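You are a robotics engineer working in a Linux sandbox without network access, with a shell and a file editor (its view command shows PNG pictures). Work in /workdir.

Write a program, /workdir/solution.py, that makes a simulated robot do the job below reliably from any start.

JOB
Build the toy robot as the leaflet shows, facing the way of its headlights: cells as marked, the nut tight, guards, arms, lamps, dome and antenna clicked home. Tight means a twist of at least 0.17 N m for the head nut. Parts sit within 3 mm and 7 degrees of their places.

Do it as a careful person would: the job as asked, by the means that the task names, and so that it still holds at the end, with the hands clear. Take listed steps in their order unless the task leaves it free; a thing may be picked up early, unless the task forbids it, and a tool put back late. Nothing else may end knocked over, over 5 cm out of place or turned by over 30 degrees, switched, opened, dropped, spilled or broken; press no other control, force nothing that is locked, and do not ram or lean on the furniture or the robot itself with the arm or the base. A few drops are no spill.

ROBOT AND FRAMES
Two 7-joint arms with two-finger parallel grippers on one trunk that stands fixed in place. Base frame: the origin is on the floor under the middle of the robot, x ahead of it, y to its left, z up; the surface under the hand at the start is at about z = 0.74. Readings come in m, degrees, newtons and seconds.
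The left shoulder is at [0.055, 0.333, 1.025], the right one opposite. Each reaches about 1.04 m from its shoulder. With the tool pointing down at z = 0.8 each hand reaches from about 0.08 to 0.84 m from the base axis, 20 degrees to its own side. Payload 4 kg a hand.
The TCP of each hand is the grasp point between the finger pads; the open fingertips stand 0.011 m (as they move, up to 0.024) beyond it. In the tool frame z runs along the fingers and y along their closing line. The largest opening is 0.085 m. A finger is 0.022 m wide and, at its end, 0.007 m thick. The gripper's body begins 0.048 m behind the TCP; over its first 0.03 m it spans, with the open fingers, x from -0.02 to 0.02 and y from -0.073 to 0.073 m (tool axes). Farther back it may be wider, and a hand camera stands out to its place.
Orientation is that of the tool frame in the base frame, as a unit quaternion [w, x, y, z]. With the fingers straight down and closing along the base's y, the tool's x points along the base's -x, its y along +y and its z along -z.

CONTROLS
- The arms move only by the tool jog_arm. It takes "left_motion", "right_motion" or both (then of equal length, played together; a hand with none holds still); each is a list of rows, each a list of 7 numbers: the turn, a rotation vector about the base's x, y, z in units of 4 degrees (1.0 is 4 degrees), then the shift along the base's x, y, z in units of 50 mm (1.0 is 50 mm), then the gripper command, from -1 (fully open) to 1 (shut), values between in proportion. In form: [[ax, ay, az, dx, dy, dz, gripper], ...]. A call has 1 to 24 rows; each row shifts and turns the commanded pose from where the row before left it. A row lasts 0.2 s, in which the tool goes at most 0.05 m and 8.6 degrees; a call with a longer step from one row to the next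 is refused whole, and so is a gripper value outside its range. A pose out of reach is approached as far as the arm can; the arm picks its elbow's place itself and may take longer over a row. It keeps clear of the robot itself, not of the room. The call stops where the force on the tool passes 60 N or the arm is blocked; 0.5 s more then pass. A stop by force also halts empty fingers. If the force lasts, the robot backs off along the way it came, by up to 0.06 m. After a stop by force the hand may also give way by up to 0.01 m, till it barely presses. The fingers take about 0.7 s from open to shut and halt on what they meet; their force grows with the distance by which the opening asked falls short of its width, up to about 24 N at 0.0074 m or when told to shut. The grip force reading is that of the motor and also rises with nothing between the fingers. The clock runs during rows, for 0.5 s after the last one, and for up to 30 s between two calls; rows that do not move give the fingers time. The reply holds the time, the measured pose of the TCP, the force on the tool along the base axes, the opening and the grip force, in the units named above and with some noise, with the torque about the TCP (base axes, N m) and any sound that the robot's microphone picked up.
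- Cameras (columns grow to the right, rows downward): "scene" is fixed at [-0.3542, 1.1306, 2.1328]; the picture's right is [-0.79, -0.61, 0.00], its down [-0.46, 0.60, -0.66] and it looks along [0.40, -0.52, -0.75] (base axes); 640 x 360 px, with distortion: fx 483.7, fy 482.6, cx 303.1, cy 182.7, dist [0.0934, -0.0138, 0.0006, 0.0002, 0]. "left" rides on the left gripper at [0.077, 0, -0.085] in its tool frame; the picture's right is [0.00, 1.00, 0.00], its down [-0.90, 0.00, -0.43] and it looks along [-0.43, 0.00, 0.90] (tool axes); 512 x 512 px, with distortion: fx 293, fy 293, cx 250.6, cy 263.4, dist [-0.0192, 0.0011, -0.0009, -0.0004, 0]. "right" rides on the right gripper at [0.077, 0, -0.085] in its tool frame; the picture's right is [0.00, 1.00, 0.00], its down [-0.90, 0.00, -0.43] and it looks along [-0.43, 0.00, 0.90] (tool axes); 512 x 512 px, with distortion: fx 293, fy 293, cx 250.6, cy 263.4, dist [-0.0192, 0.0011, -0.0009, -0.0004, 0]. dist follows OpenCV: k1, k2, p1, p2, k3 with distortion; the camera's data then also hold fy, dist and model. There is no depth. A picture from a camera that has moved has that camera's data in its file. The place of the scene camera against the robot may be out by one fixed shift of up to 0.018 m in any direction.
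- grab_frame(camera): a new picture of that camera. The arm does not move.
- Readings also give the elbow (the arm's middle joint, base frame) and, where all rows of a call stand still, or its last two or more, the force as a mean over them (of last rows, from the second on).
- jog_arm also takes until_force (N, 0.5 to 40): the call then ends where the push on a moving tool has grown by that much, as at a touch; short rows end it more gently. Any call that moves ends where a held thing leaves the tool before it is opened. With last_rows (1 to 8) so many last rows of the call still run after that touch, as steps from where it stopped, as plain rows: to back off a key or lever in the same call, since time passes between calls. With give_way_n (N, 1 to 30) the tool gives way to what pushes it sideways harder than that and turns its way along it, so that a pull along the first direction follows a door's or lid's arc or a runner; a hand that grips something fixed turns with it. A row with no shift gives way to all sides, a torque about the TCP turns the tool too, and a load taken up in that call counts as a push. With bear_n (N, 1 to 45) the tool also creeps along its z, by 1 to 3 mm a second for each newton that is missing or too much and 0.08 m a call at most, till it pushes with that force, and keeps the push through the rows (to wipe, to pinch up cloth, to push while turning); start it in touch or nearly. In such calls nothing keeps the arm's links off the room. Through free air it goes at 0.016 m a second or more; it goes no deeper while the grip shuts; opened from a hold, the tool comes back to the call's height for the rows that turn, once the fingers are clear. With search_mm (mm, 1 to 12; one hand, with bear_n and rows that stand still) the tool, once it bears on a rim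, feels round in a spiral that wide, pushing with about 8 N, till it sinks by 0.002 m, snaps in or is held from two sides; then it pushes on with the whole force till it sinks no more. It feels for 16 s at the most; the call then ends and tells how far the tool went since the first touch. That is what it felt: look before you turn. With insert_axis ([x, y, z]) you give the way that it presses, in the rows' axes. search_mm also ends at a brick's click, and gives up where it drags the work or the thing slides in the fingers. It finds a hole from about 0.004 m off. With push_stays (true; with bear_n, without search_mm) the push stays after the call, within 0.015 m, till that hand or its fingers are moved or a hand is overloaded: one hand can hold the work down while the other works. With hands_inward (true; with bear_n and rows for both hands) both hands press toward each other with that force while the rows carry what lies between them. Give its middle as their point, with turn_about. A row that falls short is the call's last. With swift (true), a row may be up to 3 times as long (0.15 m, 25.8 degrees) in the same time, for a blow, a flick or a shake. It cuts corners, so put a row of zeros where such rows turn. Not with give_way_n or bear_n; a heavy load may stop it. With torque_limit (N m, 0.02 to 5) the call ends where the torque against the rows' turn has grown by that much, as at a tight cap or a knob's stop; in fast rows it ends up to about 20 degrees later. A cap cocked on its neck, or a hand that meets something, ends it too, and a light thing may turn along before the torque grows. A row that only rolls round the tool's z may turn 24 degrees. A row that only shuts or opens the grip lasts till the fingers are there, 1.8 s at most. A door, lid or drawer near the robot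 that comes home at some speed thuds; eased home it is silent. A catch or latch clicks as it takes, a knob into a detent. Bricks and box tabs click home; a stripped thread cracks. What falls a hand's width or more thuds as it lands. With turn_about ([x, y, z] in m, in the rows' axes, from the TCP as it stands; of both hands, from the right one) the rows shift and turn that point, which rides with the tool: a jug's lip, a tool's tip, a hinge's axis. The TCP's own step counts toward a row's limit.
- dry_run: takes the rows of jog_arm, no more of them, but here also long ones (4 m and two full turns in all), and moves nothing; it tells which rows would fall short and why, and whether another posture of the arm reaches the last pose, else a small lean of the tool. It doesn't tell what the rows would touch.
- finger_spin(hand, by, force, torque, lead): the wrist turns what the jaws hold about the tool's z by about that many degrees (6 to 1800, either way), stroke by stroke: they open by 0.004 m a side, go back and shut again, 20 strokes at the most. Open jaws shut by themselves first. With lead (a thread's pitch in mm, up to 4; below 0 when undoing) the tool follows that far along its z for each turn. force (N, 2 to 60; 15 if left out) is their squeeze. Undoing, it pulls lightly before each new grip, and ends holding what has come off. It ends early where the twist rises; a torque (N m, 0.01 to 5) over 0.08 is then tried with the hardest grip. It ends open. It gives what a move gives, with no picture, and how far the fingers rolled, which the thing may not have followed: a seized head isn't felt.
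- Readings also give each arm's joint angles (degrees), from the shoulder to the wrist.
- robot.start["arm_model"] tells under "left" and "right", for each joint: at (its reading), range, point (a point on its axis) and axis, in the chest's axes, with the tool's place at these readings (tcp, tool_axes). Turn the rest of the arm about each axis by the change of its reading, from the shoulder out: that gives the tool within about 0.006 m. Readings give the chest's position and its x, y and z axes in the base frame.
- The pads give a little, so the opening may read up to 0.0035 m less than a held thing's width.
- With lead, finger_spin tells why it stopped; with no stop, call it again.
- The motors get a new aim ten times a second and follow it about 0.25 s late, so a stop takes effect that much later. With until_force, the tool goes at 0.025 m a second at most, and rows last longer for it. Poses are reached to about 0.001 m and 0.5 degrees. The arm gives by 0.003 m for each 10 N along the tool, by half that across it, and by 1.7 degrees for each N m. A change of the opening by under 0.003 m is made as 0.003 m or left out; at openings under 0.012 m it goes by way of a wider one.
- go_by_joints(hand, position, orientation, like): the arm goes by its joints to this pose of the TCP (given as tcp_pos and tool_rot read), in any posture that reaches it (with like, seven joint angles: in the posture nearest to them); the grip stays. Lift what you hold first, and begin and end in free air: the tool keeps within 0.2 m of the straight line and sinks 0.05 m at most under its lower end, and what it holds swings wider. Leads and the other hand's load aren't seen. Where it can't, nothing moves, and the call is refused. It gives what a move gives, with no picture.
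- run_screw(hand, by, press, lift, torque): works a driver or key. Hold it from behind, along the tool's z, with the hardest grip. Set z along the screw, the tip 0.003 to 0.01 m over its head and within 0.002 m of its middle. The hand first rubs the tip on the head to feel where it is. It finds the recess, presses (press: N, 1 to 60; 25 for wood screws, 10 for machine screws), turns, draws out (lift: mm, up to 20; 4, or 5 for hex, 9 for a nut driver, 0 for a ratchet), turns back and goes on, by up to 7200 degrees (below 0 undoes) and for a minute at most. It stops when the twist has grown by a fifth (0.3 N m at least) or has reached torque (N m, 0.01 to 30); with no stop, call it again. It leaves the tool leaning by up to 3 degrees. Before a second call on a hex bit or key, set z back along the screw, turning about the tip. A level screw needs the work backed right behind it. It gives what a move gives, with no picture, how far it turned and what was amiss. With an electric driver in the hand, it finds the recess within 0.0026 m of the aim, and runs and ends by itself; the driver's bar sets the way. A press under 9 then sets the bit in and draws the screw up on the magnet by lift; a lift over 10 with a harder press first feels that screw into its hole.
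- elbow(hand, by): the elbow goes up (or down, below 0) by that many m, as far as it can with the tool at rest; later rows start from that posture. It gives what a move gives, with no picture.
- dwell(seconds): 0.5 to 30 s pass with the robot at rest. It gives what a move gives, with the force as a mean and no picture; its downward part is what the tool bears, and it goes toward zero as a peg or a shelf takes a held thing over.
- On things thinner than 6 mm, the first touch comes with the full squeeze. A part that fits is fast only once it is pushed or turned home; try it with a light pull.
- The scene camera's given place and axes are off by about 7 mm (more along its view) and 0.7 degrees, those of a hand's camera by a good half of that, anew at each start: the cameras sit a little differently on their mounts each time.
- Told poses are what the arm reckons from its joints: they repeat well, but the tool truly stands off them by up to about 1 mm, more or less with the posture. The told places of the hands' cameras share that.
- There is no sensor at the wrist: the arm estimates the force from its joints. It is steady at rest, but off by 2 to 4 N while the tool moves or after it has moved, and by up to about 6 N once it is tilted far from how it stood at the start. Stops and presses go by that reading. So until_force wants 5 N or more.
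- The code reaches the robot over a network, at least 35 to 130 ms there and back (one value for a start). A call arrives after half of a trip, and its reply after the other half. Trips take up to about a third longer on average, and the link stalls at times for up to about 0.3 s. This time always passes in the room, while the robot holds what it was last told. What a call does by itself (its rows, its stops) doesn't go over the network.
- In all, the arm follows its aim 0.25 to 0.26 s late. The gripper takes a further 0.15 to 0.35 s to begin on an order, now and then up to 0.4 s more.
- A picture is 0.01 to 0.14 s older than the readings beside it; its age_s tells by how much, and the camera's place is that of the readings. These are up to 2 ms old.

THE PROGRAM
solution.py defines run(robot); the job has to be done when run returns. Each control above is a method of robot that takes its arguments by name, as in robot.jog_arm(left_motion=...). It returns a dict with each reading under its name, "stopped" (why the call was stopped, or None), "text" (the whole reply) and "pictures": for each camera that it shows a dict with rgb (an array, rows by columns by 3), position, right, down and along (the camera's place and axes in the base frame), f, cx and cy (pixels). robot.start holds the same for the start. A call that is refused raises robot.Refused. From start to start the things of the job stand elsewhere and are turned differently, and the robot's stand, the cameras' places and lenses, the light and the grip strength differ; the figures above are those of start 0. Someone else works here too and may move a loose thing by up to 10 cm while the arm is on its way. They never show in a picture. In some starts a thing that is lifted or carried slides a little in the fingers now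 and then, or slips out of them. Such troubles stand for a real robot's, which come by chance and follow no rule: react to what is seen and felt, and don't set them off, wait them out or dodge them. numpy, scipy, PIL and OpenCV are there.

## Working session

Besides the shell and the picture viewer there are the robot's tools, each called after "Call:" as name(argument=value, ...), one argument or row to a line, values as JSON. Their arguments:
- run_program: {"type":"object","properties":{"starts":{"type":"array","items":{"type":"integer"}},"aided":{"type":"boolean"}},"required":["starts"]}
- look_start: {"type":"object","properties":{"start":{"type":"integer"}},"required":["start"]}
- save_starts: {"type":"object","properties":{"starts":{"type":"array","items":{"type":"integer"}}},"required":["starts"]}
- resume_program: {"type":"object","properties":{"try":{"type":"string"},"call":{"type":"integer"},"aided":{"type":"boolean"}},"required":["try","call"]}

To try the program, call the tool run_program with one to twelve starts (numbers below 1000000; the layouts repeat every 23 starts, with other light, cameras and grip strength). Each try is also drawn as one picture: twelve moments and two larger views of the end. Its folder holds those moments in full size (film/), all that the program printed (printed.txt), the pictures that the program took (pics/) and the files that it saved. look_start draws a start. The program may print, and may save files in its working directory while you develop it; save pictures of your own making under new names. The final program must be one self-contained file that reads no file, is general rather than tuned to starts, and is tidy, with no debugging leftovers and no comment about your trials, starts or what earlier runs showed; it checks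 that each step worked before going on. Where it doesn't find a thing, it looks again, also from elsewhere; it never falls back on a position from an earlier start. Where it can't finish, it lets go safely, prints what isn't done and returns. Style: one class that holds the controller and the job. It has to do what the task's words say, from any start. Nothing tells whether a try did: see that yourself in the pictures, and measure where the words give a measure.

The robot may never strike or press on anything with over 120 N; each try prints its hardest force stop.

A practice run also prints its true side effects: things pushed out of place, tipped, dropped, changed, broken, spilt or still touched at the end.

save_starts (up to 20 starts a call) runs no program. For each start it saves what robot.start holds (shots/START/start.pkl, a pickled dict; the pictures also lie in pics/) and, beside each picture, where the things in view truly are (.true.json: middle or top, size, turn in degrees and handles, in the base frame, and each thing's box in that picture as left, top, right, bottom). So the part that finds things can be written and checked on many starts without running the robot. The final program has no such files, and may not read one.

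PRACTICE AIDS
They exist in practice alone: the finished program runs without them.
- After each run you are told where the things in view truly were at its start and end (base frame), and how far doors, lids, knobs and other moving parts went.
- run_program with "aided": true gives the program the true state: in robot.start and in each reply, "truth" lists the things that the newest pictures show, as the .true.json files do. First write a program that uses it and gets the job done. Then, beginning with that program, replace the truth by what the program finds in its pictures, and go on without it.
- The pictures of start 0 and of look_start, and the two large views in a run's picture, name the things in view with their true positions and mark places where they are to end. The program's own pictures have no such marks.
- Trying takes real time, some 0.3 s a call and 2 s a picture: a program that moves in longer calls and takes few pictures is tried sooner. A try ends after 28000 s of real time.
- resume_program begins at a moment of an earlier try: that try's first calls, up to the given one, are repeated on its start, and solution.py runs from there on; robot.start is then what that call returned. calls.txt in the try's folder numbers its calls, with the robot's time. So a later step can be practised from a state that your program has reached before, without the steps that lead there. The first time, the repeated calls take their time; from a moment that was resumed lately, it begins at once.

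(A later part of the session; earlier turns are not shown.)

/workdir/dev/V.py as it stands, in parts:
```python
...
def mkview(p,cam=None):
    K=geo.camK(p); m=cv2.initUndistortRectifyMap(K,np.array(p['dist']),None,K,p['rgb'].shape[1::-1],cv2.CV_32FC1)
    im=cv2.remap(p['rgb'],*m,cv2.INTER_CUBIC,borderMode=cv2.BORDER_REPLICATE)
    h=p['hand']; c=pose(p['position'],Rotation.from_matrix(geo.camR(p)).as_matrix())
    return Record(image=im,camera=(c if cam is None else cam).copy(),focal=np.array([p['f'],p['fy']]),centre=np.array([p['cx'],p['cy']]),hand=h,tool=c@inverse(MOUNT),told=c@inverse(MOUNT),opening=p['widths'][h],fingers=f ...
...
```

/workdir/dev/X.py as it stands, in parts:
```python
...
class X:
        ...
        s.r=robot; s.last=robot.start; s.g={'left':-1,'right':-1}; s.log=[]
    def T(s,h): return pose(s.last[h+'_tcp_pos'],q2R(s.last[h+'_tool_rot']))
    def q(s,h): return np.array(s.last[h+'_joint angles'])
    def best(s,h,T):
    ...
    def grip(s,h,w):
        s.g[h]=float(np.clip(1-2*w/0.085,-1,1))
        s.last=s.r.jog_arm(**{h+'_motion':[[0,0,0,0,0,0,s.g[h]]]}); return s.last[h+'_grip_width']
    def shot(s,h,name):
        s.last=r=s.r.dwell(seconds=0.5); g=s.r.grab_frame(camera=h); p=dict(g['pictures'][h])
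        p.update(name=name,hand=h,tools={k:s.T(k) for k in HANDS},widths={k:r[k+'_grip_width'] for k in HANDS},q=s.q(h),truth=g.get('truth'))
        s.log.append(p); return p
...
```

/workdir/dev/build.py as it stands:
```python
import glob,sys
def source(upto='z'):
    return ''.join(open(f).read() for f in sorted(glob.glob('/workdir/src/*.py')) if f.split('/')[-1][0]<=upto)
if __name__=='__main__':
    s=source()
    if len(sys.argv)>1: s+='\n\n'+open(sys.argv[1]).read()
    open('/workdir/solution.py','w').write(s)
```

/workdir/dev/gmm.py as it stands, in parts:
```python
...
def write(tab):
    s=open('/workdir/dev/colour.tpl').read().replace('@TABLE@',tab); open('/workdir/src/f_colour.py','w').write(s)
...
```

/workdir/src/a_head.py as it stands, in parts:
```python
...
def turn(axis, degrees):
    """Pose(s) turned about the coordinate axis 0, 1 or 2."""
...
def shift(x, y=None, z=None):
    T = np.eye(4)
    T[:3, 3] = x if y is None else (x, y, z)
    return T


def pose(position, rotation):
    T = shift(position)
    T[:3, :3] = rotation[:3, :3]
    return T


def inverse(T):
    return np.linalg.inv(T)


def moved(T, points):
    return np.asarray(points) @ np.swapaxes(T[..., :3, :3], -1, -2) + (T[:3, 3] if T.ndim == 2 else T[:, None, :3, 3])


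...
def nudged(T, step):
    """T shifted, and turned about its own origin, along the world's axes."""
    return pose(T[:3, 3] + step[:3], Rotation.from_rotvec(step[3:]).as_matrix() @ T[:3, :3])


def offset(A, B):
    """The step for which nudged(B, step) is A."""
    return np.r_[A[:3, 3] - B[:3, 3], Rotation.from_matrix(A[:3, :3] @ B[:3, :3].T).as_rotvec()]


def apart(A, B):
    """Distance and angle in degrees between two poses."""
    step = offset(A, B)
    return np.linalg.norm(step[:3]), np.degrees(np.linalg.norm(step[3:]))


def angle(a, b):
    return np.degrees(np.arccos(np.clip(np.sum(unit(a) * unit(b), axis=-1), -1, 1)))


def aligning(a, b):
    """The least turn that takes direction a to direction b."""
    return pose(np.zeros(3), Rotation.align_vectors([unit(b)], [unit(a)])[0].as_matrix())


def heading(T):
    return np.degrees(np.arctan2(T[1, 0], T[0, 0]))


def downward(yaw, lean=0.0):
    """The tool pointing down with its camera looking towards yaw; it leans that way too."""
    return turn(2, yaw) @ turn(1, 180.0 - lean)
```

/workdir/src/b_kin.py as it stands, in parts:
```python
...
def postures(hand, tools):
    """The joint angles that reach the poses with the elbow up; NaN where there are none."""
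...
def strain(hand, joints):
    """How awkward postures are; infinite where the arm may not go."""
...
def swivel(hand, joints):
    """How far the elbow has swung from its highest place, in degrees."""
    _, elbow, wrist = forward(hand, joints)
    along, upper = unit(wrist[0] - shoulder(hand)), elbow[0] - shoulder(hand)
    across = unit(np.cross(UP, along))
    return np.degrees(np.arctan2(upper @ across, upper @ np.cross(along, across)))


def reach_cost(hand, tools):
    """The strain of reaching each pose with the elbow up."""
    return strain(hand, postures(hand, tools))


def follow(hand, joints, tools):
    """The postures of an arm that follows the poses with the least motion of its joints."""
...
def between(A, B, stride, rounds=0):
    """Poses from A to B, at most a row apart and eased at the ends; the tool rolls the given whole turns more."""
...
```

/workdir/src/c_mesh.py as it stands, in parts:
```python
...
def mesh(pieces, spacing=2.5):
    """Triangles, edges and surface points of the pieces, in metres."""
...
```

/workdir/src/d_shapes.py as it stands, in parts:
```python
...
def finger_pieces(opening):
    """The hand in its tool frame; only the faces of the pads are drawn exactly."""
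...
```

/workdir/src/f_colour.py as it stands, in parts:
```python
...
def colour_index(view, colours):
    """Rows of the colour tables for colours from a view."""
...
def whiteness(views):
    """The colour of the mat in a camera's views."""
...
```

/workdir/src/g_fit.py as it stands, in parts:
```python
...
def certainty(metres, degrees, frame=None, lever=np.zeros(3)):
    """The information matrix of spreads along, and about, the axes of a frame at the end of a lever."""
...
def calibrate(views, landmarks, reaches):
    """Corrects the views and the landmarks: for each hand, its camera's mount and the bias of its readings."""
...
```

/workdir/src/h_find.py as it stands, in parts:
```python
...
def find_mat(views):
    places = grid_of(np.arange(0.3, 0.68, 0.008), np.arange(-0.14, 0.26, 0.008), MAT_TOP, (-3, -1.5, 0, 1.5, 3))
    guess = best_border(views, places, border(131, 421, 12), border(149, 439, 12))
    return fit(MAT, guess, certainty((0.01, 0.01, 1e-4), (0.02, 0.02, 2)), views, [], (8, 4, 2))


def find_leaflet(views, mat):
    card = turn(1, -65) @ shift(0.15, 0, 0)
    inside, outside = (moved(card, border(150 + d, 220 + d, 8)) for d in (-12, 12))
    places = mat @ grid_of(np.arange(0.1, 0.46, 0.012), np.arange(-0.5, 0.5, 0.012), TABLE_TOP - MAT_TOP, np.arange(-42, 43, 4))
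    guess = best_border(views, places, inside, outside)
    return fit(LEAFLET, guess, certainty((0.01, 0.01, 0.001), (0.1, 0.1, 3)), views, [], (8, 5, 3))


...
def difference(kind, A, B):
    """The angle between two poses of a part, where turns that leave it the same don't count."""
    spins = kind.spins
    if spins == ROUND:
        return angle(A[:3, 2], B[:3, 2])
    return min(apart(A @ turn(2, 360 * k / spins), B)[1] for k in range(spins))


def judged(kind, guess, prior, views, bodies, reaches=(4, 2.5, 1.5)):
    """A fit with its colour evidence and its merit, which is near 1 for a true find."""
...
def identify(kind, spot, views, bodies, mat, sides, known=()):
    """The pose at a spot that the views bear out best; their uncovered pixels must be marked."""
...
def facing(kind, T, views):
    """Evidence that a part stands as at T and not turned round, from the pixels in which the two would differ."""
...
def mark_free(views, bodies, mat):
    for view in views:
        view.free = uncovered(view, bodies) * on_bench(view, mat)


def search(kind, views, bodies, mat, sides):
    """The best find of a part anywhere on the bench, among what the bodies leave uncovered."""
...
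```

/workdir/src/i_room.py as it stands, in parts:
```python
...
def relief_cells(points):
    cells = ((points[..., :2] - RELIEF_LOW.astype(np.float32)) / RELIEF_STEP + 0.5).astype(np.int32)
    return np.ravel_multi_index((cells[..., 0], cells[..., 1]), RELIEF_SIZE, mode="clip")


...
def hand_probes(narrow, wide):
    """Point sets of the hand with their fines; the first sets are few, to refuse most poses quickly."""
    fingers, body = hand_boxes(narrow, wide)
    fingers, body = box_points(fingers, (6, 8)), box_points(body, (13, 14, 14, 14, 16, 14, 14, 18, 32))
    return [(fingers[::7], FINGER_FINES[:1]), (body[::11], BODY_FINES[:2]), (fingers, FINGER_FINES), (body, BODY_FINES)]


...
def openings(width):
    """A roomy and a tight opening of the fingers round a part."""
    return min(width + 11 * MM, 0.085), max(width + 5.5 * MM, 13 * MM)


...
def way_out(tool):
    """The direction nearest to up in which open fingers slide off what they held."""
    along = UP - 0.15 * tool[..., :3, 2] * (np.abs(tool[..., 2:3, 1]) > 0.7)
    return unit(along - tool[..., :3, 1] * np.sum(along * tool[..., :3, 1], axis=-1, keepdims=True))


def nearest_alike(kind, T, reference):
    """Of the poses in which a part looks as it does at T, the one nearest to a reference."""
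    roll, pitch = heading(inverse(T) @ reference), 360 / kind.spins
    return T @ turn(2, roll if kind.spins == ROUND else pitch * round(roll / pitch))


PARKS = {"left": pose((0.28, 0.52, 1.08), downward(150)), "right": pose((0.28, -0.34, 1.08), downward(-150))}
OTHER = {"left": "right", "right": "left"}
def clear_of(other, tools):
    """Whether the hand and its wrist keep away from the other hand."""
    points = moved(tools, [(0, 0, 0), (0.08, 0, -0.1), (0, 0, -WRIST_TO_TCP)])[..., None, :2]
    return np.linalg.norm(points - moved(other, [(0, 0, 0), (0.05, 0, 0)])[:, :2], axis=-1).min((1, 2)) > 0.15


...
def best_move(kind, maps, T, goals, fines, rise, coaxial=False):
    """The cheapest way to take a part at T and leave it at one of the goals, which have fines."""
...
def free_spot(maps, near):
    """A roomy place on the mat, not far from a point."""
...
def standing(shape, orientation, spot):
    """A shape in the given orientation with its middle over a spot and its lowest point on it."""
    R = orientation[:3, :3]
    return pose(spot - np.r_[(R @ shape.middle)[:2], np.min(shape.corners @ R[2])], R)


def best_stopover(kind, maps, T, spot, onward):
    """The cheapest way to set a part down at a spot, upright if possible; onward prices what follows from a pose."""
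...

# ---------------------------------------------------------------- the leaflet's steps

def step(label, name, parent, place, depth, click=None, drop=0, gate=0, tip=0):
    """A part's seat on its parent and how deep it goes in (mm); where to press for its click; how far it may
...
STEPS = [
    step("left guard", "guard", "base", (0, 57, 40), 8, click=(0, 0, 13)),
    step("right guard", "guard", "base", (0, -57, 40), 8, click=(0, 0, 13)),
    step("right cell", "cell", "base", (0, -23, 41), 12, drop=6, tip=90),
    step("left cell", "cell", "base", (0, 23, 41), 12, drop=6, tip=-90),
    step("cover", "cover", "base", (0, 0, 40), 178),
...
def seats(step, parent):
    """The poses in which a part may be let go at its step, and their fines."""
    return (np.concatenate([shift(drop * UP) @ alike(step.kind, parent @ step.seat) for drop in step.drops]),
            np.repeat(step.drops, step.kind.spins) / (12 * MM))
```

```bash
cd /workdir/dev; python - <<'E'
s=open('../src/c_mesh.py').read()
s+='''

def joined(bodies):
    """One shape made of several, each at its pose."""
    gather = lambda piece: np.concatenate([piece(k, shape, T) for k, (shape, T) in enumerate(bodies)])
    first_point, first_face = (np.cumsum([0] + [len(getattr(s, name)) for s, _ in bodies]) for name in ("points", "faces"))
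    corners = gather(lambda k, s, T: moved(T, s.corners))
    centre = (corners.min(0) + corners.max(0)) / 2
    return Record(points=gather(lambda k, s, T: moved(T, s.points)), faces=gather(lambda k, s, T: s.faces + first_point[k]),
                  materials=gather(lambda k, s, T: s.materials), normals=gather(lambda k, s, T: s.normals @ T[:3, :3].T),
                  cloud=gather(lambda k, s, T: moved(T, s.cloud)), edges=gather(lambda k, s, T: s.edges + first_point[k]),
                  beside=gather(lambda k, s, T: s.beside + first_face[k]), sharp=gather(lambda k, s, T: s.sharp),
                  corners=corners, middle=moved(bodies[0][1], bodies[0][0].middle), centre=centre,
                  radius=np.linalg.norm(corners - centre, axis=1).max())
'''
open('../src/c_mesh.py','w').write(s)
s=open('../src/i_room.py').read()
s=s.replace('''

# ---------------------------------------------------------------- the leaflet's steps''','''

def unobstructed(maps, points, tools):
    """Whether points that ride with the tool keep a wide margin at each of its poses."""
    world = moved(np.asarray(tools), points)
    return np.all(world[..., 2] > maps[-1].take(relief_cells(world)) + 6 * MM, axis=1)


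def route(maps, hand, joints, start, goal, points, other):
    """Poses from start to goal: up, across at a safe height, and down; None if the arm can't follow any."""
    lifts = np.array([0, 20, 40, 70, 100, 140, 190, 250, 320]) * MM
    ups, downs = ([T for T in shift(0, 0, 0) @ end + np.multiply.outer(lifts, shift(UP) - np.eye(4))
                   if T[2, 3] < 1.17 and unobstructed(maps, points, [T])[0]] for end in (start, goal))
    pairs = sorted(itertools.product(ups, downs), key=lambda pair: pair[0][2, 3] + pair[1][2, 3])
    best, least, tried = None, np.inf, 0
    for detour, (up, down), rounds in itertools.product((None, 0.5, 0.8), pairs, (0, 1, -1)):
        across = between(up, down, 0.036, rounds)
        if detour:
            home = np.r_[0.36, 0.22 * SIDE[hand], 1.08] - (up[:3, 3] + down[:3, 3]) / 2
            across = between(up, down, 0.018, rounds)
            across = [shift(detour * home * np.sin(np.pi * (k + 1) / len(across))) @ T for k, T in enumerate(across)]
        if unobstructed(maps, points, across).all() and clear_of(other, np.array(across)).all():
            path = between(start, up, 0.03) + across + between(down, goal, 0.025)
            track = follow(hand, joints, path)
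            pace = np.abs(np.diff(track, axis=0)).max(initial=0)
            cost = strain(hand, track[min(3, len(track) - 1):]).max() + len(path) / 60 + max(pace / 12 - 1, 0)
            if cost < least and np.all(np.abs(track[-1] - postures(hand, goal)[0]) < 100):
                best, least = path, cost
            tried += 1
            if least < 1.2 + 0.2 * tried:
                break
    return best


def viewpoints(maps, hand, point, distance, directions):
    """Tool poses that show a point from a distance, and what they cost; best when seen along one of the directions."""
    yaws, leans = np.reshape(np.meshgrid(np.arange(0, 360, 15), (0, 12, 24, 36)), (2, -1))
    tools = turn(2, yaws) @ turn(1, 180.0 - leans)
    sights = (tools @ turn(1, 8) @ MOUNT)[:, :3, 2]
    tools[:, :3, 3] = point - distance * sights - tools[:, :3, :3] @ MOUNT[:3, 3]
    free = unobstructed(maps, hand_probes(0.085, 0.085)[-1][0], tools) & clear_of(PARKS[OTHER[hand]], tools)
    free &= unobstructed(maps, hand_probes(0.085, 0.085)[-2][0], tools)
    astray = angle(sights[:, None], np.reshape(directions, (-1, 3))).min(1)
    return tools, np.where(free, reach_cost(hand, tools) + (astray / 20) ** 2, np.inf)


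# ---------------------------------------------------------------- the leaflet's steps''')
s=s.replace("shift(0, 0, 0) @ end + np.multiply.outer(lifts, shift(UP) - np.eye(4))","(shift(lift * UP) @ end for lift in lifts)")
open('../src/i_room.py','w').write(s)
E
cat > ../src/j_job.py <<'E'


# ---------------------------------------------------------------- the controller and the job

SURVEY = [("left", (0.45, 0.52), 100), ("right", (0.45, -0.26), -90), ("right", (0.45, -0.02), -90), ("left", (0.45, 0.27), 90)]
PECKS = np.array([(0, 0), (0, 0), (1, 0), (-1, 0), (0, 1), (0, -1), (1, 1), (-1, -1), (1, -1), (-1, 1)]) * 0.9 * MM


@functools.lru_cache(8)
def finger_mesh(tenths):
    return mesh(finger_pieces(tenths * 0.1 * MM), 20)


def slope(yaw, descent):
    """The direction towards yaw that goes down by so many degrees."""
    return (turn(2, yaw) @ turn(1, descent))[:3, 0]


class ToyBuilder:
    """Finds the parts with the hand cameras and fits them in the leaflet's order, checking each one."""

    def __init__(self, robot):
        self.robot, self.state = robot, robot.start
        self.orders = dict.fromkeys(HANDS, -1.0)
        self.mounts = dict.fromkeys(HANDS, MOUNT)
        self.biases = {hand: np.zeros(3) for hand in HANDS}
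        self.misreadings = {hand: [] for hand in HANDS}
        self.whites = dict.fromkeys(HANDS, np.full(3, 128.0))
        self.mat, self.fixtures = shift(0.48, 0.06, MAT_TOP), []
        self.loose, self.toy, self.held = [], {}, None
        self.heard = ""

    # ------------------------------------------------------------ moving

    def call(self, control, **arguments):
        self.state = getattr(self.robot, control)(**arguments)
        self.heard += self.state["text"]
        return not self.state["stopped"]

    def reading(self, hand):
        w, *xyz = self.state[hand + "_tool_rot"]
        return pose(self.state[hand + "_tcp_pos"], Rotation.from_quat([*xyz, w]).as_matrix())

    def tool(self, hand):
        return shift(self.biases[hand] + np.mean(self.misreadings[hand], axis=0)) @ self.reading(hand)

    def width(self, hand):
        return self.state[hand + "_grip_width"]

    def jog(self, hand, poses, **options):
        """Moves through the poses; tells whether nothing stopped the hand."""
        poses = [self.tool(hand)] + list(poses)
        rows = [[*np.degrees(step[3:]) / 4, *step[:3] / 0.05, self.orders[hand]] for step in map(offset, poses[1:], poses[:-1])]
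        return all(self.call("jog_arm", **{hand + "_motion": rows[k:k + 24]}, **options) for k in range(0, len(rows), 24))

    def glide(self, hand, goal, stride=0.01, **options):
        return self.jog(hand, between(self.tool(hand), goal, stride), **options)

    def creep(self, hand, goal, stride=0.005, force=8):
        """A straight, slow move that ends at a touch."""
        start = self.tool(hand)
        count = int(max(np.ceil(np.divide(apart(goal, start), (stride, 4)))))
        return self.jog(hand, [nudged(start, offset(goal, start) * (k + 1) / count) for k in range(count)], until_force=force)

    def settle(self, hand, goal):
        """Takes out what the arm is still off its goal."""
        for _ in range(3):
            distance, degrees = apart(goal, self.tool(hand))
            if distance < 0.3 * MM and degrees < 0.3:
                return
            self.glide(hand, goal, 0.005)

    def grip(self, hand, opening):
        self.orders[hand] = float(np.clip(1 - 2 * opening / 0.085, -1, 1))
        self.call("jog_arm", **{hand + "_motion": [[0, 0, 0, 0, 0, 0, self.orders[hand]]]})

    def travel(self, hand, goal, opening=None):
        """Goes to a pose in free air, over what stands between; tells whether it got there."""
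        if opening is not None:
            self.orders[hand] = float(np.clip(1 - 2 * opening / 0.085, -1, 1))
        if abs(swivel(hand, self.state[hand + "_joint angles"])) > 14:
            self.call("elbow", hand=hand, by=0.3)
        narrow, wide = np.round(sorted([self.width(hand), opening or self.width(hand)]), 2)
        points = [probe[::2] for probe, _ in hand_probes(narrow, wide)[2:]]
        if self.held:
            points.append(moved(inverse(self.held.hold), self.held.kind.shape.cloud[::7]))
        path = route(self.relief(self.held), hand, np.array(self.state[hand + "_joint angles"]), self.tool(hand), goal,
                     np.concatenate(points), self.tool(OTHER[hand]))
        if path is None:
            return False
        return self.jog(hand, path) and apart(goal, self.tool(hand))[0] < 8 * MM

    def make_way(self, hand):
        """Parks the other hand."""
        other = OTHER[hand]
        if apart(self.tool(other), PARKS[other])[0] > 0.02:
            self.travel(other, PARKS[other], 0.085)

    # ------------------------------------------------------------ seeing

    def view_of(self, hand, picture):
        matrix = np.array([[picture["f"], 0, picture["cx"]], [0, picture["fy"], picture["cy"]], [0, 0, 1]])
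        warp = cv2.initUndistortRectifyMap(matrix, np.array(picture["dist"]), None, matrix, picture["rgb"].shape[1::-1], cv2.CV_32FC1)
        axes = Rotation.from_matrix(np.transpose([picture[k] for k in ("right", "down", "along")])).as_matrix()
        told = pose(picture["position"], axes) @ inverse(MOUNT)
        self.misreadings[hand].append(told[:3, 3] - self.reading(hand)[:3, 3])
        tool = shift(self.biases[hand]) @ told
        view = Record(image=cv2.remap(picture["rgb"], *warp, cv2.INTER_CUBIC, borderMode=cv2.BORDER_REPLICATE),
                      focal=matrix.diagonal()[:2], centre=matrix[:2, 2], hand=hand, told=told, tool=tool,
                      camera=tool @ self.mounts[hand], fingers=finger_mesh(round(self.width(hand) / MM * 10)),
                      white=self.whites[hand], slack=0.4 * MM)
        view.tones = colour_index(view, view.image).astype(np.int32)
        return view

    def look(self, hand):
        self.call("dwell", seconds=0.5)
        return self.view_of(hand, self.robot.grab_frame(camera=hand)["pictures"][hand])

    def look_at(self, point, distance, directions, hands=HANDS):
        """A list with a view of the point, along one of the directions if possible; empty if no hand gets there."""
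        maps = self.relief(self.held)
        options = [(cost, hand, tool) for hand in hands for tool, cost in zip(*viewpoints(maps, hand, point, distance, directions))]
        for cost, hand, tool in sorted(options, key=lambda option: option[0])[:6]:
            if np.isfinite(cost):
                self.make_way(hand)
                if self.travel(hand, tool, None if self.held else 0.085):
                    return [self.look(hand)]
        return []

    def look_round(self, places):
        views = []
        for hand, (x, y), yaw in places:
            goal = pose((x, y, 1.06), downward(yaw))
            if abs(y - self.tool(OTHER[hand])[1, 3]) < 0.35:
                self.make_way(hand)
            if self.travel(hand, goal, 0.085):
                views.append(self.look(hand))
        return views

    def bodies(self, *but):
        parts = [p for p in [*self.toy.values(), *self.loose] if p.T is not None and not any(p is other for other in but)]
        return self.fixtures + [(p.kind.shape, p.T) for p in parts]

    def relief(self, *but):
        return relief(self.mat, [(STANDS, self.mat)] + self.bodies(*but))

    def whiten(self, views):
        for hand in HANDS:
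            self.whites[hand] = whiteness([view for view in views if view.hand == hand])
        for view in views:
            view.white = self.whites[view.hand]
            view.tones = colour_index(view, view.image).astype(np.int32)

    def survey(self):
        """Calibrates the cameras and finds the mat, the leaflet and all the parts."""
        views = [self.view_of(hand, self.state["pictures"][hand]) for hand in HANDS] + self.look_round(SURVEY)
        self.whiten(views)
        self.mounts, self.biases = calibrate(views, [], (28, 20, 12, 6, 3))
        self.mat = find_mat(views).T
        self.fixtures = [(LEAFLET, find_leaflet(views, self.mat).T), (STANDS, self.mat)]
        base = self.toy["base"] = Record(kind=KINDS["base"], T=search(KINDS["base"], views, self.fixtures, self.mat, SIDES[:1]).T)
        for hand, yaw, descent in (("left", 60, 72), ("left", 5, 55), ("right", -5, 55), ("right", -60, 72)):
            views += self.look_at(moved(base.T, (0, 0, 0.05)), 0.34, slope(yaw, descent), [hand])
        self.whiten(views)
        mark = Record(shape=base.kind.shape, T=base.T, prior=certainty((0.02, 0.02, 1e-4), (0.02, 0.02, 5)))
        mark.T = pose(np.r_[base.T[:2, 3], MAT_TOP], turn(2, heading(base.T)))
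        self.mounts, self.biases = calibrate(views, [mark], (8, 6, 4, 3, 2, 1.5))
        base.T = mark.T
        self.mat = fit(MAT, self.mat, certainty((0.01, 0.01, 1e-4), (0.02, 0.02, 2)), views, self.bodies(), (3, 2)).T
        self.fixtures[1] = (STANDS, self.mat)
        for kind in list(KINDS.values())[1:]:
            for _ in range(kind.count):
                self.loose.append(Record(kind=kind, T=None))
                self.find(self.loose[-1], views, kind.lies)
        self.orient(base, views)

    def find(self, part, views, sides):
        """Searches views for a part; tells whether they show it."""
        part.T, part.views = None, views
        homes = {"panel": shift(np.r_[PANEL_SLOT, 0] * MM) @ turn(2, 180), "antenna": shift(np.r_[ANTENNA_BLOCK, 0] * MM)}
        if part.kind.name in homes:
            mark_free(views, self.bodies(), self.mat)
            found = judged(part.kind, self.mat @ homes[part.kind.name], certainty((0.002, 0.002, 0.0005), (3, 3, 2)), views, self.bodies())
            if found.match > 0.45:
                part.T = found.T
                return True
        found = search(part.kind, views, self.bodies(), self.mat, sides)
        if found.merit > 0.5:
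            part.T = found.T
        return part.T is not None

    def orient(self, part, views):
        """Tells a part's front from its back, with more looks at them if need be."""
        for more in range(3):
            mark_free(views, self.bodies(part), self.mat)
            proof = facing(part.kind, part.T, views)
            if abs(proof) > 150 or more == 2:
                break
            sights = [slope(heading(part.T) + a + 40 * more, 50) for a in (0, 180)]
            views = views + self.look_at(moved(part.T, part.kind.shape.middle), 0.27, sights)
        if proof < 0:
            part.T = part.T @ turn(2, 180)

    def inspect(self, part, view):
        """Refines a loose part's pose in a close view; tells whether it still lies where it was seen."""
        kind, others = part.kind, self.bodies(part)
        middle = moved(part.T, kind.shape.middle)
        for old in part.views:
            old.slack = 1.5 * MM
        views = [view] + sorted(part.views, key=lambda old: np.linalg.norm(old.camera[:3, 3] - middle))[:5]
        mark_free(views, others, self.mat)
        if kind.name in ("panel", "antenna") and part.T[2, 2] > 0.98:
            found = judged(kind, part.T, certainty((0.002, 0.002, 0.0007), (3, 3, 2)), views, others, (7, 4, 2.5, 1.5))
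        else:
            found = identify(kind, middle, views, others, self.mat, kind.lies, [part.T])
        close = fit(kind.shape, found.T, found.information, [view], others, (2,))
        if close.match < 0.4:
            return False
        part.T, part.views = nearest_alike(kind, found.T, part.T), views
        if kind.name == "head" and difference(kind, part.T, part.T) > 90:
            part.T = part.T @ turn(2, 180)
        return True

    def track(self, view, parent=None):
        """Brings the toy's pose, and that of one of its parts, into line with a view; tells whether it is there."""
        base, parts = self.toy["base"], list(self.toy.values())
        whole = joined([(p.kind.shape, inverse(base.T) @ p.T) for p in parts])
        view.slack = 0.05 * MM
        level = pose(np.r_[base.T[:2, 3], MAT_TOP], turn(2, heading(base.T)))
        found = fit(whole, level, certainty((0.003, 0.003, 0.0007), (0.15, 0.15, 2)), [view], self.bodies(*parts), (6, 3, 2, 1.5))
        if found.match < 0.3:
            return False
        change = found.T @ inverse(base.T)
        for part in parts:
            part.T = change @ part.T
        if parent is not None and parent is not base:
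            found = fit(parent.kind.shape, parent.T, certainty(0.0005, (0.4, 0.4, 2)), [view], self.bodies(parent), (3, 2, 1.5))
            if found.match > 0.3:
                parent.T = found.T
        return True

    def regard_held(self, view):
        """Measures how the part sits in the fingers."""
        part = self.held
        guess = view.tool @ inverse(part.hold)
        prior = certainty((0.001, 0.0003, 0.001), (1.5, 3, 1.5), view.tool, view.tool[:3, 3] - guess[:3, 3])
        view.slack = 0.05 * MM
        found = fit(part.kind.shape, guess, prior, [view], self.bodies(part), (8, 4, 2.5, 1.5))
        part.T = found.T if found.match > 0.3 else guess
        part.hold = inverse(part.T) @ view.tool
        return found.match > 0.3

    # ------------------------------------------------------------ handling

    def take(self, part, move):
        """Picks a part up as planned; tells whether it is in the fingers."""
        hand, before = move.hand, move.start
        self.make_way(hand)
        tool = move.start @ move.hold
        if not self.travel(hand, shift(0.055 * way_out(tool)) @ tool, move.opening):
            return False
        part.T = before
        if not self.inspect(part, self.look(hand)):
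            part.T = None
            return False
        if np.any(np.greater(apart(part.T, before), (5 * MM, 7))):
            return False
        tool = part.T @ move.hold
        self.glide(hand, shift(0.045 * way_out(tool)) @ tool)
        self.creep(hand, tool)
        if apart(self.tool(hand), tool)[0] < 3 * MM:
            self.settle(hand, tool)
            self.grip(hand, 0)
            if -4 * MM < self.width(hand) - move.width < 3 * MM:
                part.hold, part.hand, self.held = inverse(part.T) @ self.tool(hand), hand, part
                if self.glide(hand, shift(0.025 * way_out(tool)) @ tool, 0.006) and self.holding(move):
                    return True
        self.held = None
        self.grip(hand, move.opening)
        self.glide(hand, shift(0.055 * way_out(tool)) @ tool)
        return False

    def holding(self, move):
        return abs(self.width(move.hand) - move.width) < 4 * MM

    def let_go(self, move):
        hand, part = move.hand, self.held
        part.T, self.held = self.tool(hand) @ inverse(part.hold), None
        self.grip(hand, openings(move.width)[1])
        self.glide(hand, shift(0.045 * way_out(self.tool(hand))) @ self.tool(hand), 0.008)

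    def set_down(self, move):
        """Leaves the held part on the mat."""
        hand, part = move.hand, self.held
        self.travel(hand, shift(0.03 * UP) @ move.goal @ part.hold)
        self.regard_held(self.look(hand))
        self.creep(hand, move.goal @ part.hold)
        self.let_go(move)
        side = min(SIDES, key=lambda side: angle(side[2, :3], move.goal[2, :3]))
        part.T = standing(part.kind.shape, aligning(move.goal[:3, :3] @ side[2, :3], UP) @ move.goal,
                          np.r_[moved(move.goal, part.kind.shape.middle)[:2], MAT_TOP])
        part.views = [self.look(hand)]

    def insert(self, step, move):
        """Brings the held part over its seat and lowers it in; tells whether it went in."""
        hand, part, parent = move.hand, self.held, self.toy[step.parent]
        goal = inverse(parent.T) @ move.goal
        drop = (move.goal - parent.T @ step.seat)[2, 3]
        over = lambda height, aside=(0, 0): shift(parent.T[:3, :3] @ np.r_[aside, height - drop]) @ parent.T @ goal @ part.hold
        if not self.travel(hand, over(step.depth + (0.05 if step.gate else 0.03), (0, step.gate * 2))):
            return False
        view = self.look(hand)
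        self.regard_held(view)
        self.track(view, parent)
        if step.gate:
            self.glide(hand, over(step.depth + 5 * MM, (0, step.gate)))
        for peck in PECKS:
            self.settle(hand, over(step.depth + 3 * MM))
            view = self.look(hand)
            self.regard_held(view)
            self.track(view, parent)
            self.settle(hand, over(step.depth + 2 * MM, peck))
            entered = max(step.depth - 6 * MM, drop)
            self.creep(hand, over(entered, peck), 0.002, 6)
            if (self.tool(hand) - over(entered))[2, 3] < 2 * MM:
                break
        else:
            return False
        self.creep(hand, over(drop + 4 * MM, peck), 0.005, 12)
        self.creep(hand, over(drop - (1.5 * MM if drop < 0.5 * MM else 0), peck), 0.002, 8)
        self.height = (self.tool(hand) - over(0))[2, 3]
        return True

    def check(self, step, part, view):
        """Measures a part that was let go on the toy; tells whether it sits in its seat."""
        parent = self.toy[step.parent]
        part.T = nearest_alike(part.kind, parent.T @ step.seat, part.T)
        self.track(view, parent)
        seat = nearest_alike(part.kind, parent.T @ step.seat, part.T)
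        prior = certainty((0.0007, 0.0007, 0.005), (2, 2, 3))
        fits = [fit(part.kind.shape, shift(up * UP) @ seat, prior, [view], self.bodies(part), (5, 3, 2, 1.5))
                for up in np.arange(0, min(step.depth, 0.03) + MM, 4 * MM)]
        found = max(fits, key=lambda found: found.match)
        part.T = found.T
        self.fault = offset(found.T, seat)
        return found.match > 0.3 and np.all(np.less(apart(found.T, seat), (2.5 * MM, 6)))

    def mount(self, step):
        """One try at a step; tells whether the part now sits on the toy."""
        candidates = [p for p in self.loose if p.kind is step.kind]
        for part in candidates:
            if part.T is None:
                self.find(part, self.look_round(SURVEY), SIDES)
        plans = []
        for part in (p for p in candidates if p.T is not None):
            maps = self.relief(part)
            direct = lambda T: best_move(step.kind, maps, T, *seats(step, self.toy[step.parent].T), step.depth + 0.03, step.label == "nut")
            plans.append((direct(part.T), part))
        if not plans:
            return False
        move, part = min(plans, key=lambda plan: plan[0].cost)
        if move.cost > 6:
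            maps = self.relief(part)
            detour = best_stopover(step.kind, maps, part.T, free_spot(maps, np.array([0.42, 0.05])), lambda T: direct(T).cost)
            if np.isfinite(detour.cost):
                if self.take(part, detour):
                    self.set_down(detour)
                return False
        if step.label == "head":
            before = part.T
            self.orient(part, part.views)
            if part.T is not before:
                return False
        if not np.isfinite(move.cost) or not self.take(part, move):
            return False
        if not self.insert(step, move):
            raise RuntimeError("the %s did not go in" % step.label)
        self.finish(step, move)
        self.let_go(move)
        seated = self.check(step, part, self.look(move.hand))
        self.loose = [p for p in self.loose if p is not part]
        self.toy[step.label] = part
        return True

    def finish(self, step, move):
        hand, still = move.hand, [0, 0, 0, 0, 0, 0, 1]
        if step.click is not None:
            self.call("jog_arm", **{hand + "_motion": [still] * 10}, bear_n=22, insert_axis=[0, 0, -1])
        if step.label == "nut":
            self.call("finger_spin", hand=hand, by=1440, lead=2, torque=0.25, force=20)

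    def build(self):
        self.survey()
        for step in STEPS:
            if not any(self.mount(step) for _ in range(6)):
                raise RuntimeError("the %s is not fitted" % step.label)
        for hand in HANDS:
            self.make_way(hand)
E
cat > dbg.py <<'E'

import pickle, time, sys, traceback, os
np.set_printoptions(precision=2, suppress=True, linewidth=200)
cv2.setNumThreads(1)
LOG = open('log.txt', 'w', buffering=1)
def say(*a): print(*a, file=LOG)
B = None
NV = [0]
def _wrap_fit():
    global fit
    plain = fit
    def logged(shape, guess, prior, views, bodies, *a, **k):
        f = plain(shape, guess, prior, views, bodies, *a, **k)
        B.lastfits.append(f); del B.lastfits[:-12]
        return f
    fit = logged
def d6(A, Bb, frame=None):
    d = offset(A, Bb); R = np.eye(3) if frame is None else frame[:3, :3]
    return '[%.1f %.1f %.1f | %.1f %.1f %.1f]' % (*(d[:3] @ R * 1000), *np.degrees(d[3:] @ R))
class Dbg(ToyBuilder):
    ncalls = 0; lastfits = []; cur = ''
    def call(self, control, **a):
        r = super().call(control, **a); self.ncalls += 1
        t = self.state['text']
        extra = [l for l in t.split('\n') if not any(l.startswith(k) for k in ('time', 'left_', 'right_', 'chest', 'truth'))]
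        h = a.get('hand') or ('left' if 'left_motion' in a else 'right')
        if self.state['stopped'] or control not in ('jog_arm', 'dwell', 'elbow') or 'bear_n' in a or any(w in t.lower() for w in ('click', 'thud', 'crack', 'sound')):
            say('      #%d t=%.0f %s %s stop=%s F=%s w=%.1f | %s' % (self.ncalls, self.state['time'], control, {k: v for k, v in a.items() if 'motion' not in k}, self.state['stopped'], np.array(self.state[h + '_contact_force']), self.width(h) * 1000, ' '.join(extra)[:400]))
        return r
    def look(self, hand):
        v = super().look(hand); self.ncalls += 1; NV[0] += 1; v.n = NV[0]
        self.lastview = v
        return v
    def keep(self, v, tag, focus):
        if not hasattr(v, 'n'): return
        parts = [(p.kind.name, p.T, p is focus) for p in [*self.toy.values(), *self.loose] if p.T is not None]
        cv2.imwrite('v%03d.png' % v.n, v.image[:, :, ::-1])
        pickle.dump(dict(tag=self.cur + ' ' + tag, camera=v.camera, tool=v.tool, focal=v.focal, centre=v.centre, white=v.white, hand=v.hand, width=self.width(v.hand), parts=parts, fixtures=[T for _, T in self.fixtures], truth=self.state.get('truth')), open('v%03d_%s.pkl' % (v.n, tag), 'wb'))
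    def travel(self, hand, goal, opening=None):
        r = super().travel(hand, goal, opening)
        if not r: say('    TRAVEL FAILED', hand, goal[:3, 3], d6(goal, self.tool(hand)), self.state[hand + '_joint angles'], postures(hand, goal))
        return r
    def survey(self):
        super().survey(); say('survey t=%.0f cpu=%.0f' % (self.state['time'], time.process_time()), 'base', self.toy['base'].T[:2, 3], round(heading(self.toy['base'].T)), 'missing', [p.kind.name for p in self.loose if p.T is None])
    def mount(self, step):
        self.cur = step.label; say('== %s  #%d t=%.0f cpu=%.0f' % (step.label, self.ncalls, self.state['time'], time.process_time()))
        return super().mount(step)
    def take(self, part, move):
        a, b = move.start @ move.hold, move.goal @ move.hold
        say('  take %s %s cost %.1f lean %.0f/%.0f open %.0f at %s' % (part.kind.name, move.hand, move.cost, angle(a[:3, 2], -UP), angle(b[:3, 2], -UP), move.opening * 1000, part.T[:3, 3]))
        r = super().take(part, move); say('  taken', r, 'w=%.1f/%.1f' % (self.width(move.hand) * 1000, move.width * 1000)); return r
    def inspect(self, part, view):
        T = part.T; r = super().inspect(part, view); say('    v%d inspect' % view.n, r, d6(part.T, T), 'm=%.2f' % self.lastfits[-1].match); self.keep(view, 'inspect', part); return r
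    def regard_held(self, view):
        h = self.held.hold; r = super().regard_held(view)
        say('    v%d held %s m=%.2f n=%d' % (view.n, d6(inverse(self.held.hold), inverse(h)), self.lastfits[-1].match, self.lastfits[-1].seen)); self.keep(view, 'held', self.held); return r
    def track(self, view, parent=None):
        T = self.toy['base'].T; P = parent and inverse(T) @ parent.T; self.lastfits.clear(); r = super().track(view, parent); T2 = self.toy['base'].T
        say('    v%d toy %s m=%.2f' % (view.n, d6(T2, T, T), self.lastfits[0].match), ('parent %s m=%.2f' % (d6(inverse(T2) @ parent.T, P), self.lastfits[-1].match)) if len(self.lastfits) > 1 else '')
        if self.held: self.keep(view, 'held', self.held)
        return r
    def insert(self, step, move):
        r = super().insert(step, move); say('  inserted', r, 'height %.1f' % (getattr(self, 'height', 0) * 1000), 'F', np.array(self.state[move.hand + '_contact_force'])); return r
    def check(self, step, part, view):
        r = super().check(step, part, view); seat = nearest_alike(part.kind, self.toy[step.parent].T @ step.seat, part.T)
        say('  v%d CHECK %s %s %s m=%.2f' % (view.n, step.label, r, d6(part.T, seat, self.toy['base'].T), max(f.match for f in self.lastfits[1:]))); self.keep(view, 'check', part); return r

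def run(robot):
    global B
    _wrap_fit(); B = Dbg(robot)
    try: B.build(); print('built')
    except Exception as e: say(traceback.format_exc()); print('EXC', B.cur, repr(e))
    print('t=%.0f cpu=%.0f' % (B.state['time'], time.process_time()))
E
python build.py dbg.py; cd ..; python -c "import solution"; rm -f log.txt
```

```text
(no output)
```

Call:
run_program(
  starts=[9,12],
)

```text
start 9: the program ran to its end; ended at 188 s after 103 calls; force stops 0; side effects: toy cell0 is still touched; picture: runs/009_start9/film.png
truly, at the start (base frame, m): robot drive base middle [0.519, 0.162, 0.857], turned 71.0 degrees; round cell middle [0.305, 0.588, 0.758], turned 96.0 degrees; round cell middle [0.39, 0.198, 0.761], turned 28.0 degrees; battery cover middle [0.438, 0.509, 0.765], turned -96.0 degrees; waist ring middle [0.278, 0.439, 0.755], turned 137.0 degrees; robot torso middle [0.509, 0.375, 0.782], turned 33.0 degrees; chest panel middle [0.323, 0.3, 0.775], turned -90.0 degrees; robot backpack middle [0.37, -0.009, 0.773], turned -12.0 degrees; neck ring middle [0.278, 0.51, 0.751], turned 55.0 degrees; robot head middle [0.517, 0.568, 0.77], turned 93.0 degrees; robot claw middle [0.341, 0.052, 0.754], turned 28.0 degrees; robot claw middle [0.272, 0.163, 0.751], turned 55.0 degrees; track guard middle [0.356, -0.144, 0.754], turned -175.0 degrees; track guard middle [0.502, -0.038, 0.754], turned -81.0 degrees; head nut middle [0.356, 0.437, 0.757], turned -108.0 degrees; robot arm middle [0.557, -0.203, 0.759], turned -177.0 degrees
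truly, at the end (base frame, m): robot drive base middle [0.519, 0.162, 0.857], turned 71.0 degrees; round cell middle [0.307, 0.594, 0.782], turned 96.0 degrees; round cell middle [0.39, 0.198, 0.761], turned 28.0 degrees; battery cover middle [0.438, 0.509, 0.765], turned -96.0 degrees; waist ring middle [0.278, 0.439, 0.755], turned 137.0 degrees; robot torso middle [0.509, 0.375, 0.782], turned 33.0 degrees; chest panel middle [0.323, 0.3, 0.775], turned -90.0 degrees; robot backpack middle [0.371, -0.009, 0.773], turned -12.0 degrees; neck ring middle [0.278, 0.51, 0.751], turned 55.0 degrees; robot head middle [0.517, 0.568, 0.77], turned 93.0 degrees; robot claw middle [0.341, 0.052, 0.754], turned 28.0 degrees; robot claw middle [0.272, 0.163, 0.751], turned 55.0 degrees; track guard middle [0.501, 0.108, 0.795], turned 71.0 degrees; track guard middle [0.538, 0.216, 0.795], turned -109.0 degrees; head nut middle [0.356, 0.437, 0.757], turned -108.0 degrees; robot arm middle [0.557, -0.203, 0.759], turned -177.0 degrees
EXC right cell RuntimeError('the right cell did not go in')
t=188 cpu=22

start 12: the program ran to its end; ended at 198 s after 108 calls; force stops 0; side effects: toy cell1 is still touched; picture: runs/009_start12/film.png
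truly, at the start (base frame, m): robot drive base middle [0.416, 0.02, 0.857], turned -89.0 degrees; round cell middle [0.276, 0.416, 0.761], turned -17.0 degrees; round cell middle [0.235, 0.313, 0.761], turned 168.0 degrees; battery cover middle [0.358, 0.369, 0.765], turned -89.0 degrees; waist ring middle [0.298, 0.1, 0.757], turned 140.0 degrees; robot torso middle [0.45, 0.21, 0.782], turned -89.0 degrees; chest panel middle [0.27, 0.178, 0.775], turned -89.0 degrees; neck ring middle [0.323, 0.199, 0.754], turned -66.0 degrees; robot head middle [0.47, 0.407, 0.77], turned -138.0 degrees; robot claw middle [0.452, -0.25, 0.754], turned 119.0 degrees; robot claw middle [0.528, -0.323, 0.751], turned -178.0 degrees; track guard middle [0.313, -0.121, 0.754], turned 42.0 degrees; track guard middle [0.525, 0.021, 0.752], turned -168.0 degrees; head nut middle [0.377, 0.154, 0.757], turned -62.0 degrees; robot arm middle [0.383, -0.267, 0.759], turned 163.0 degrees; red ear lamp middle [0.321, -0.246, 0.755], turned 168.0 degrees
truly, at the end (base frame, m): robot drive base middle [0.416, 0.019, 0.857], turned -90.0 degrees; round cell middle [0.277, 0.416, 0.761], turned -17.0 degrees; round cell middle [0.235, 0.313, 0.785], turned 168.0 degrees; battery cover middle [0.358, 0.369, 0.765], turned -89.0 degrees; waist ring middle [0.298, 0.1, 0.757], turned 140.0 degrees; robot torso middle [0.45, 0.21, 0.782], turned -89.0 degrees; robot backpack middle [0.253, -0.373, 0.773], turned -119.0 degrees; robot head middle [0.47, 0.407, 0.77], turned -138.0 degrees; robot claw middle [0.452, -0.25, 0.754], turned 119.0 degrees; robot claw middle [0.528, -0.323, 0.751], turned -178.0 degrees; track guard middle [0.416, 0.076, 0.795], turned -90.0 degrees; track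 guard middle [0.417, -0.038, 0.795], turned -90.0 degrees; robot arm middle [0.383, -0.267, 0.759], turned 163.0 degrees; red ear lamp middle [0.321, -0.246, 0.755], turned 168.0 degrees; robot arm middle [0.411, -0.398, 0.758], turned 28.0 degrees; green ear lamp middle [0.512, 0.141, 0.755], turned 116.0 degrees
EXC right cell RuntimeError('the right cell did not go in')
t=198 cpu=21
```

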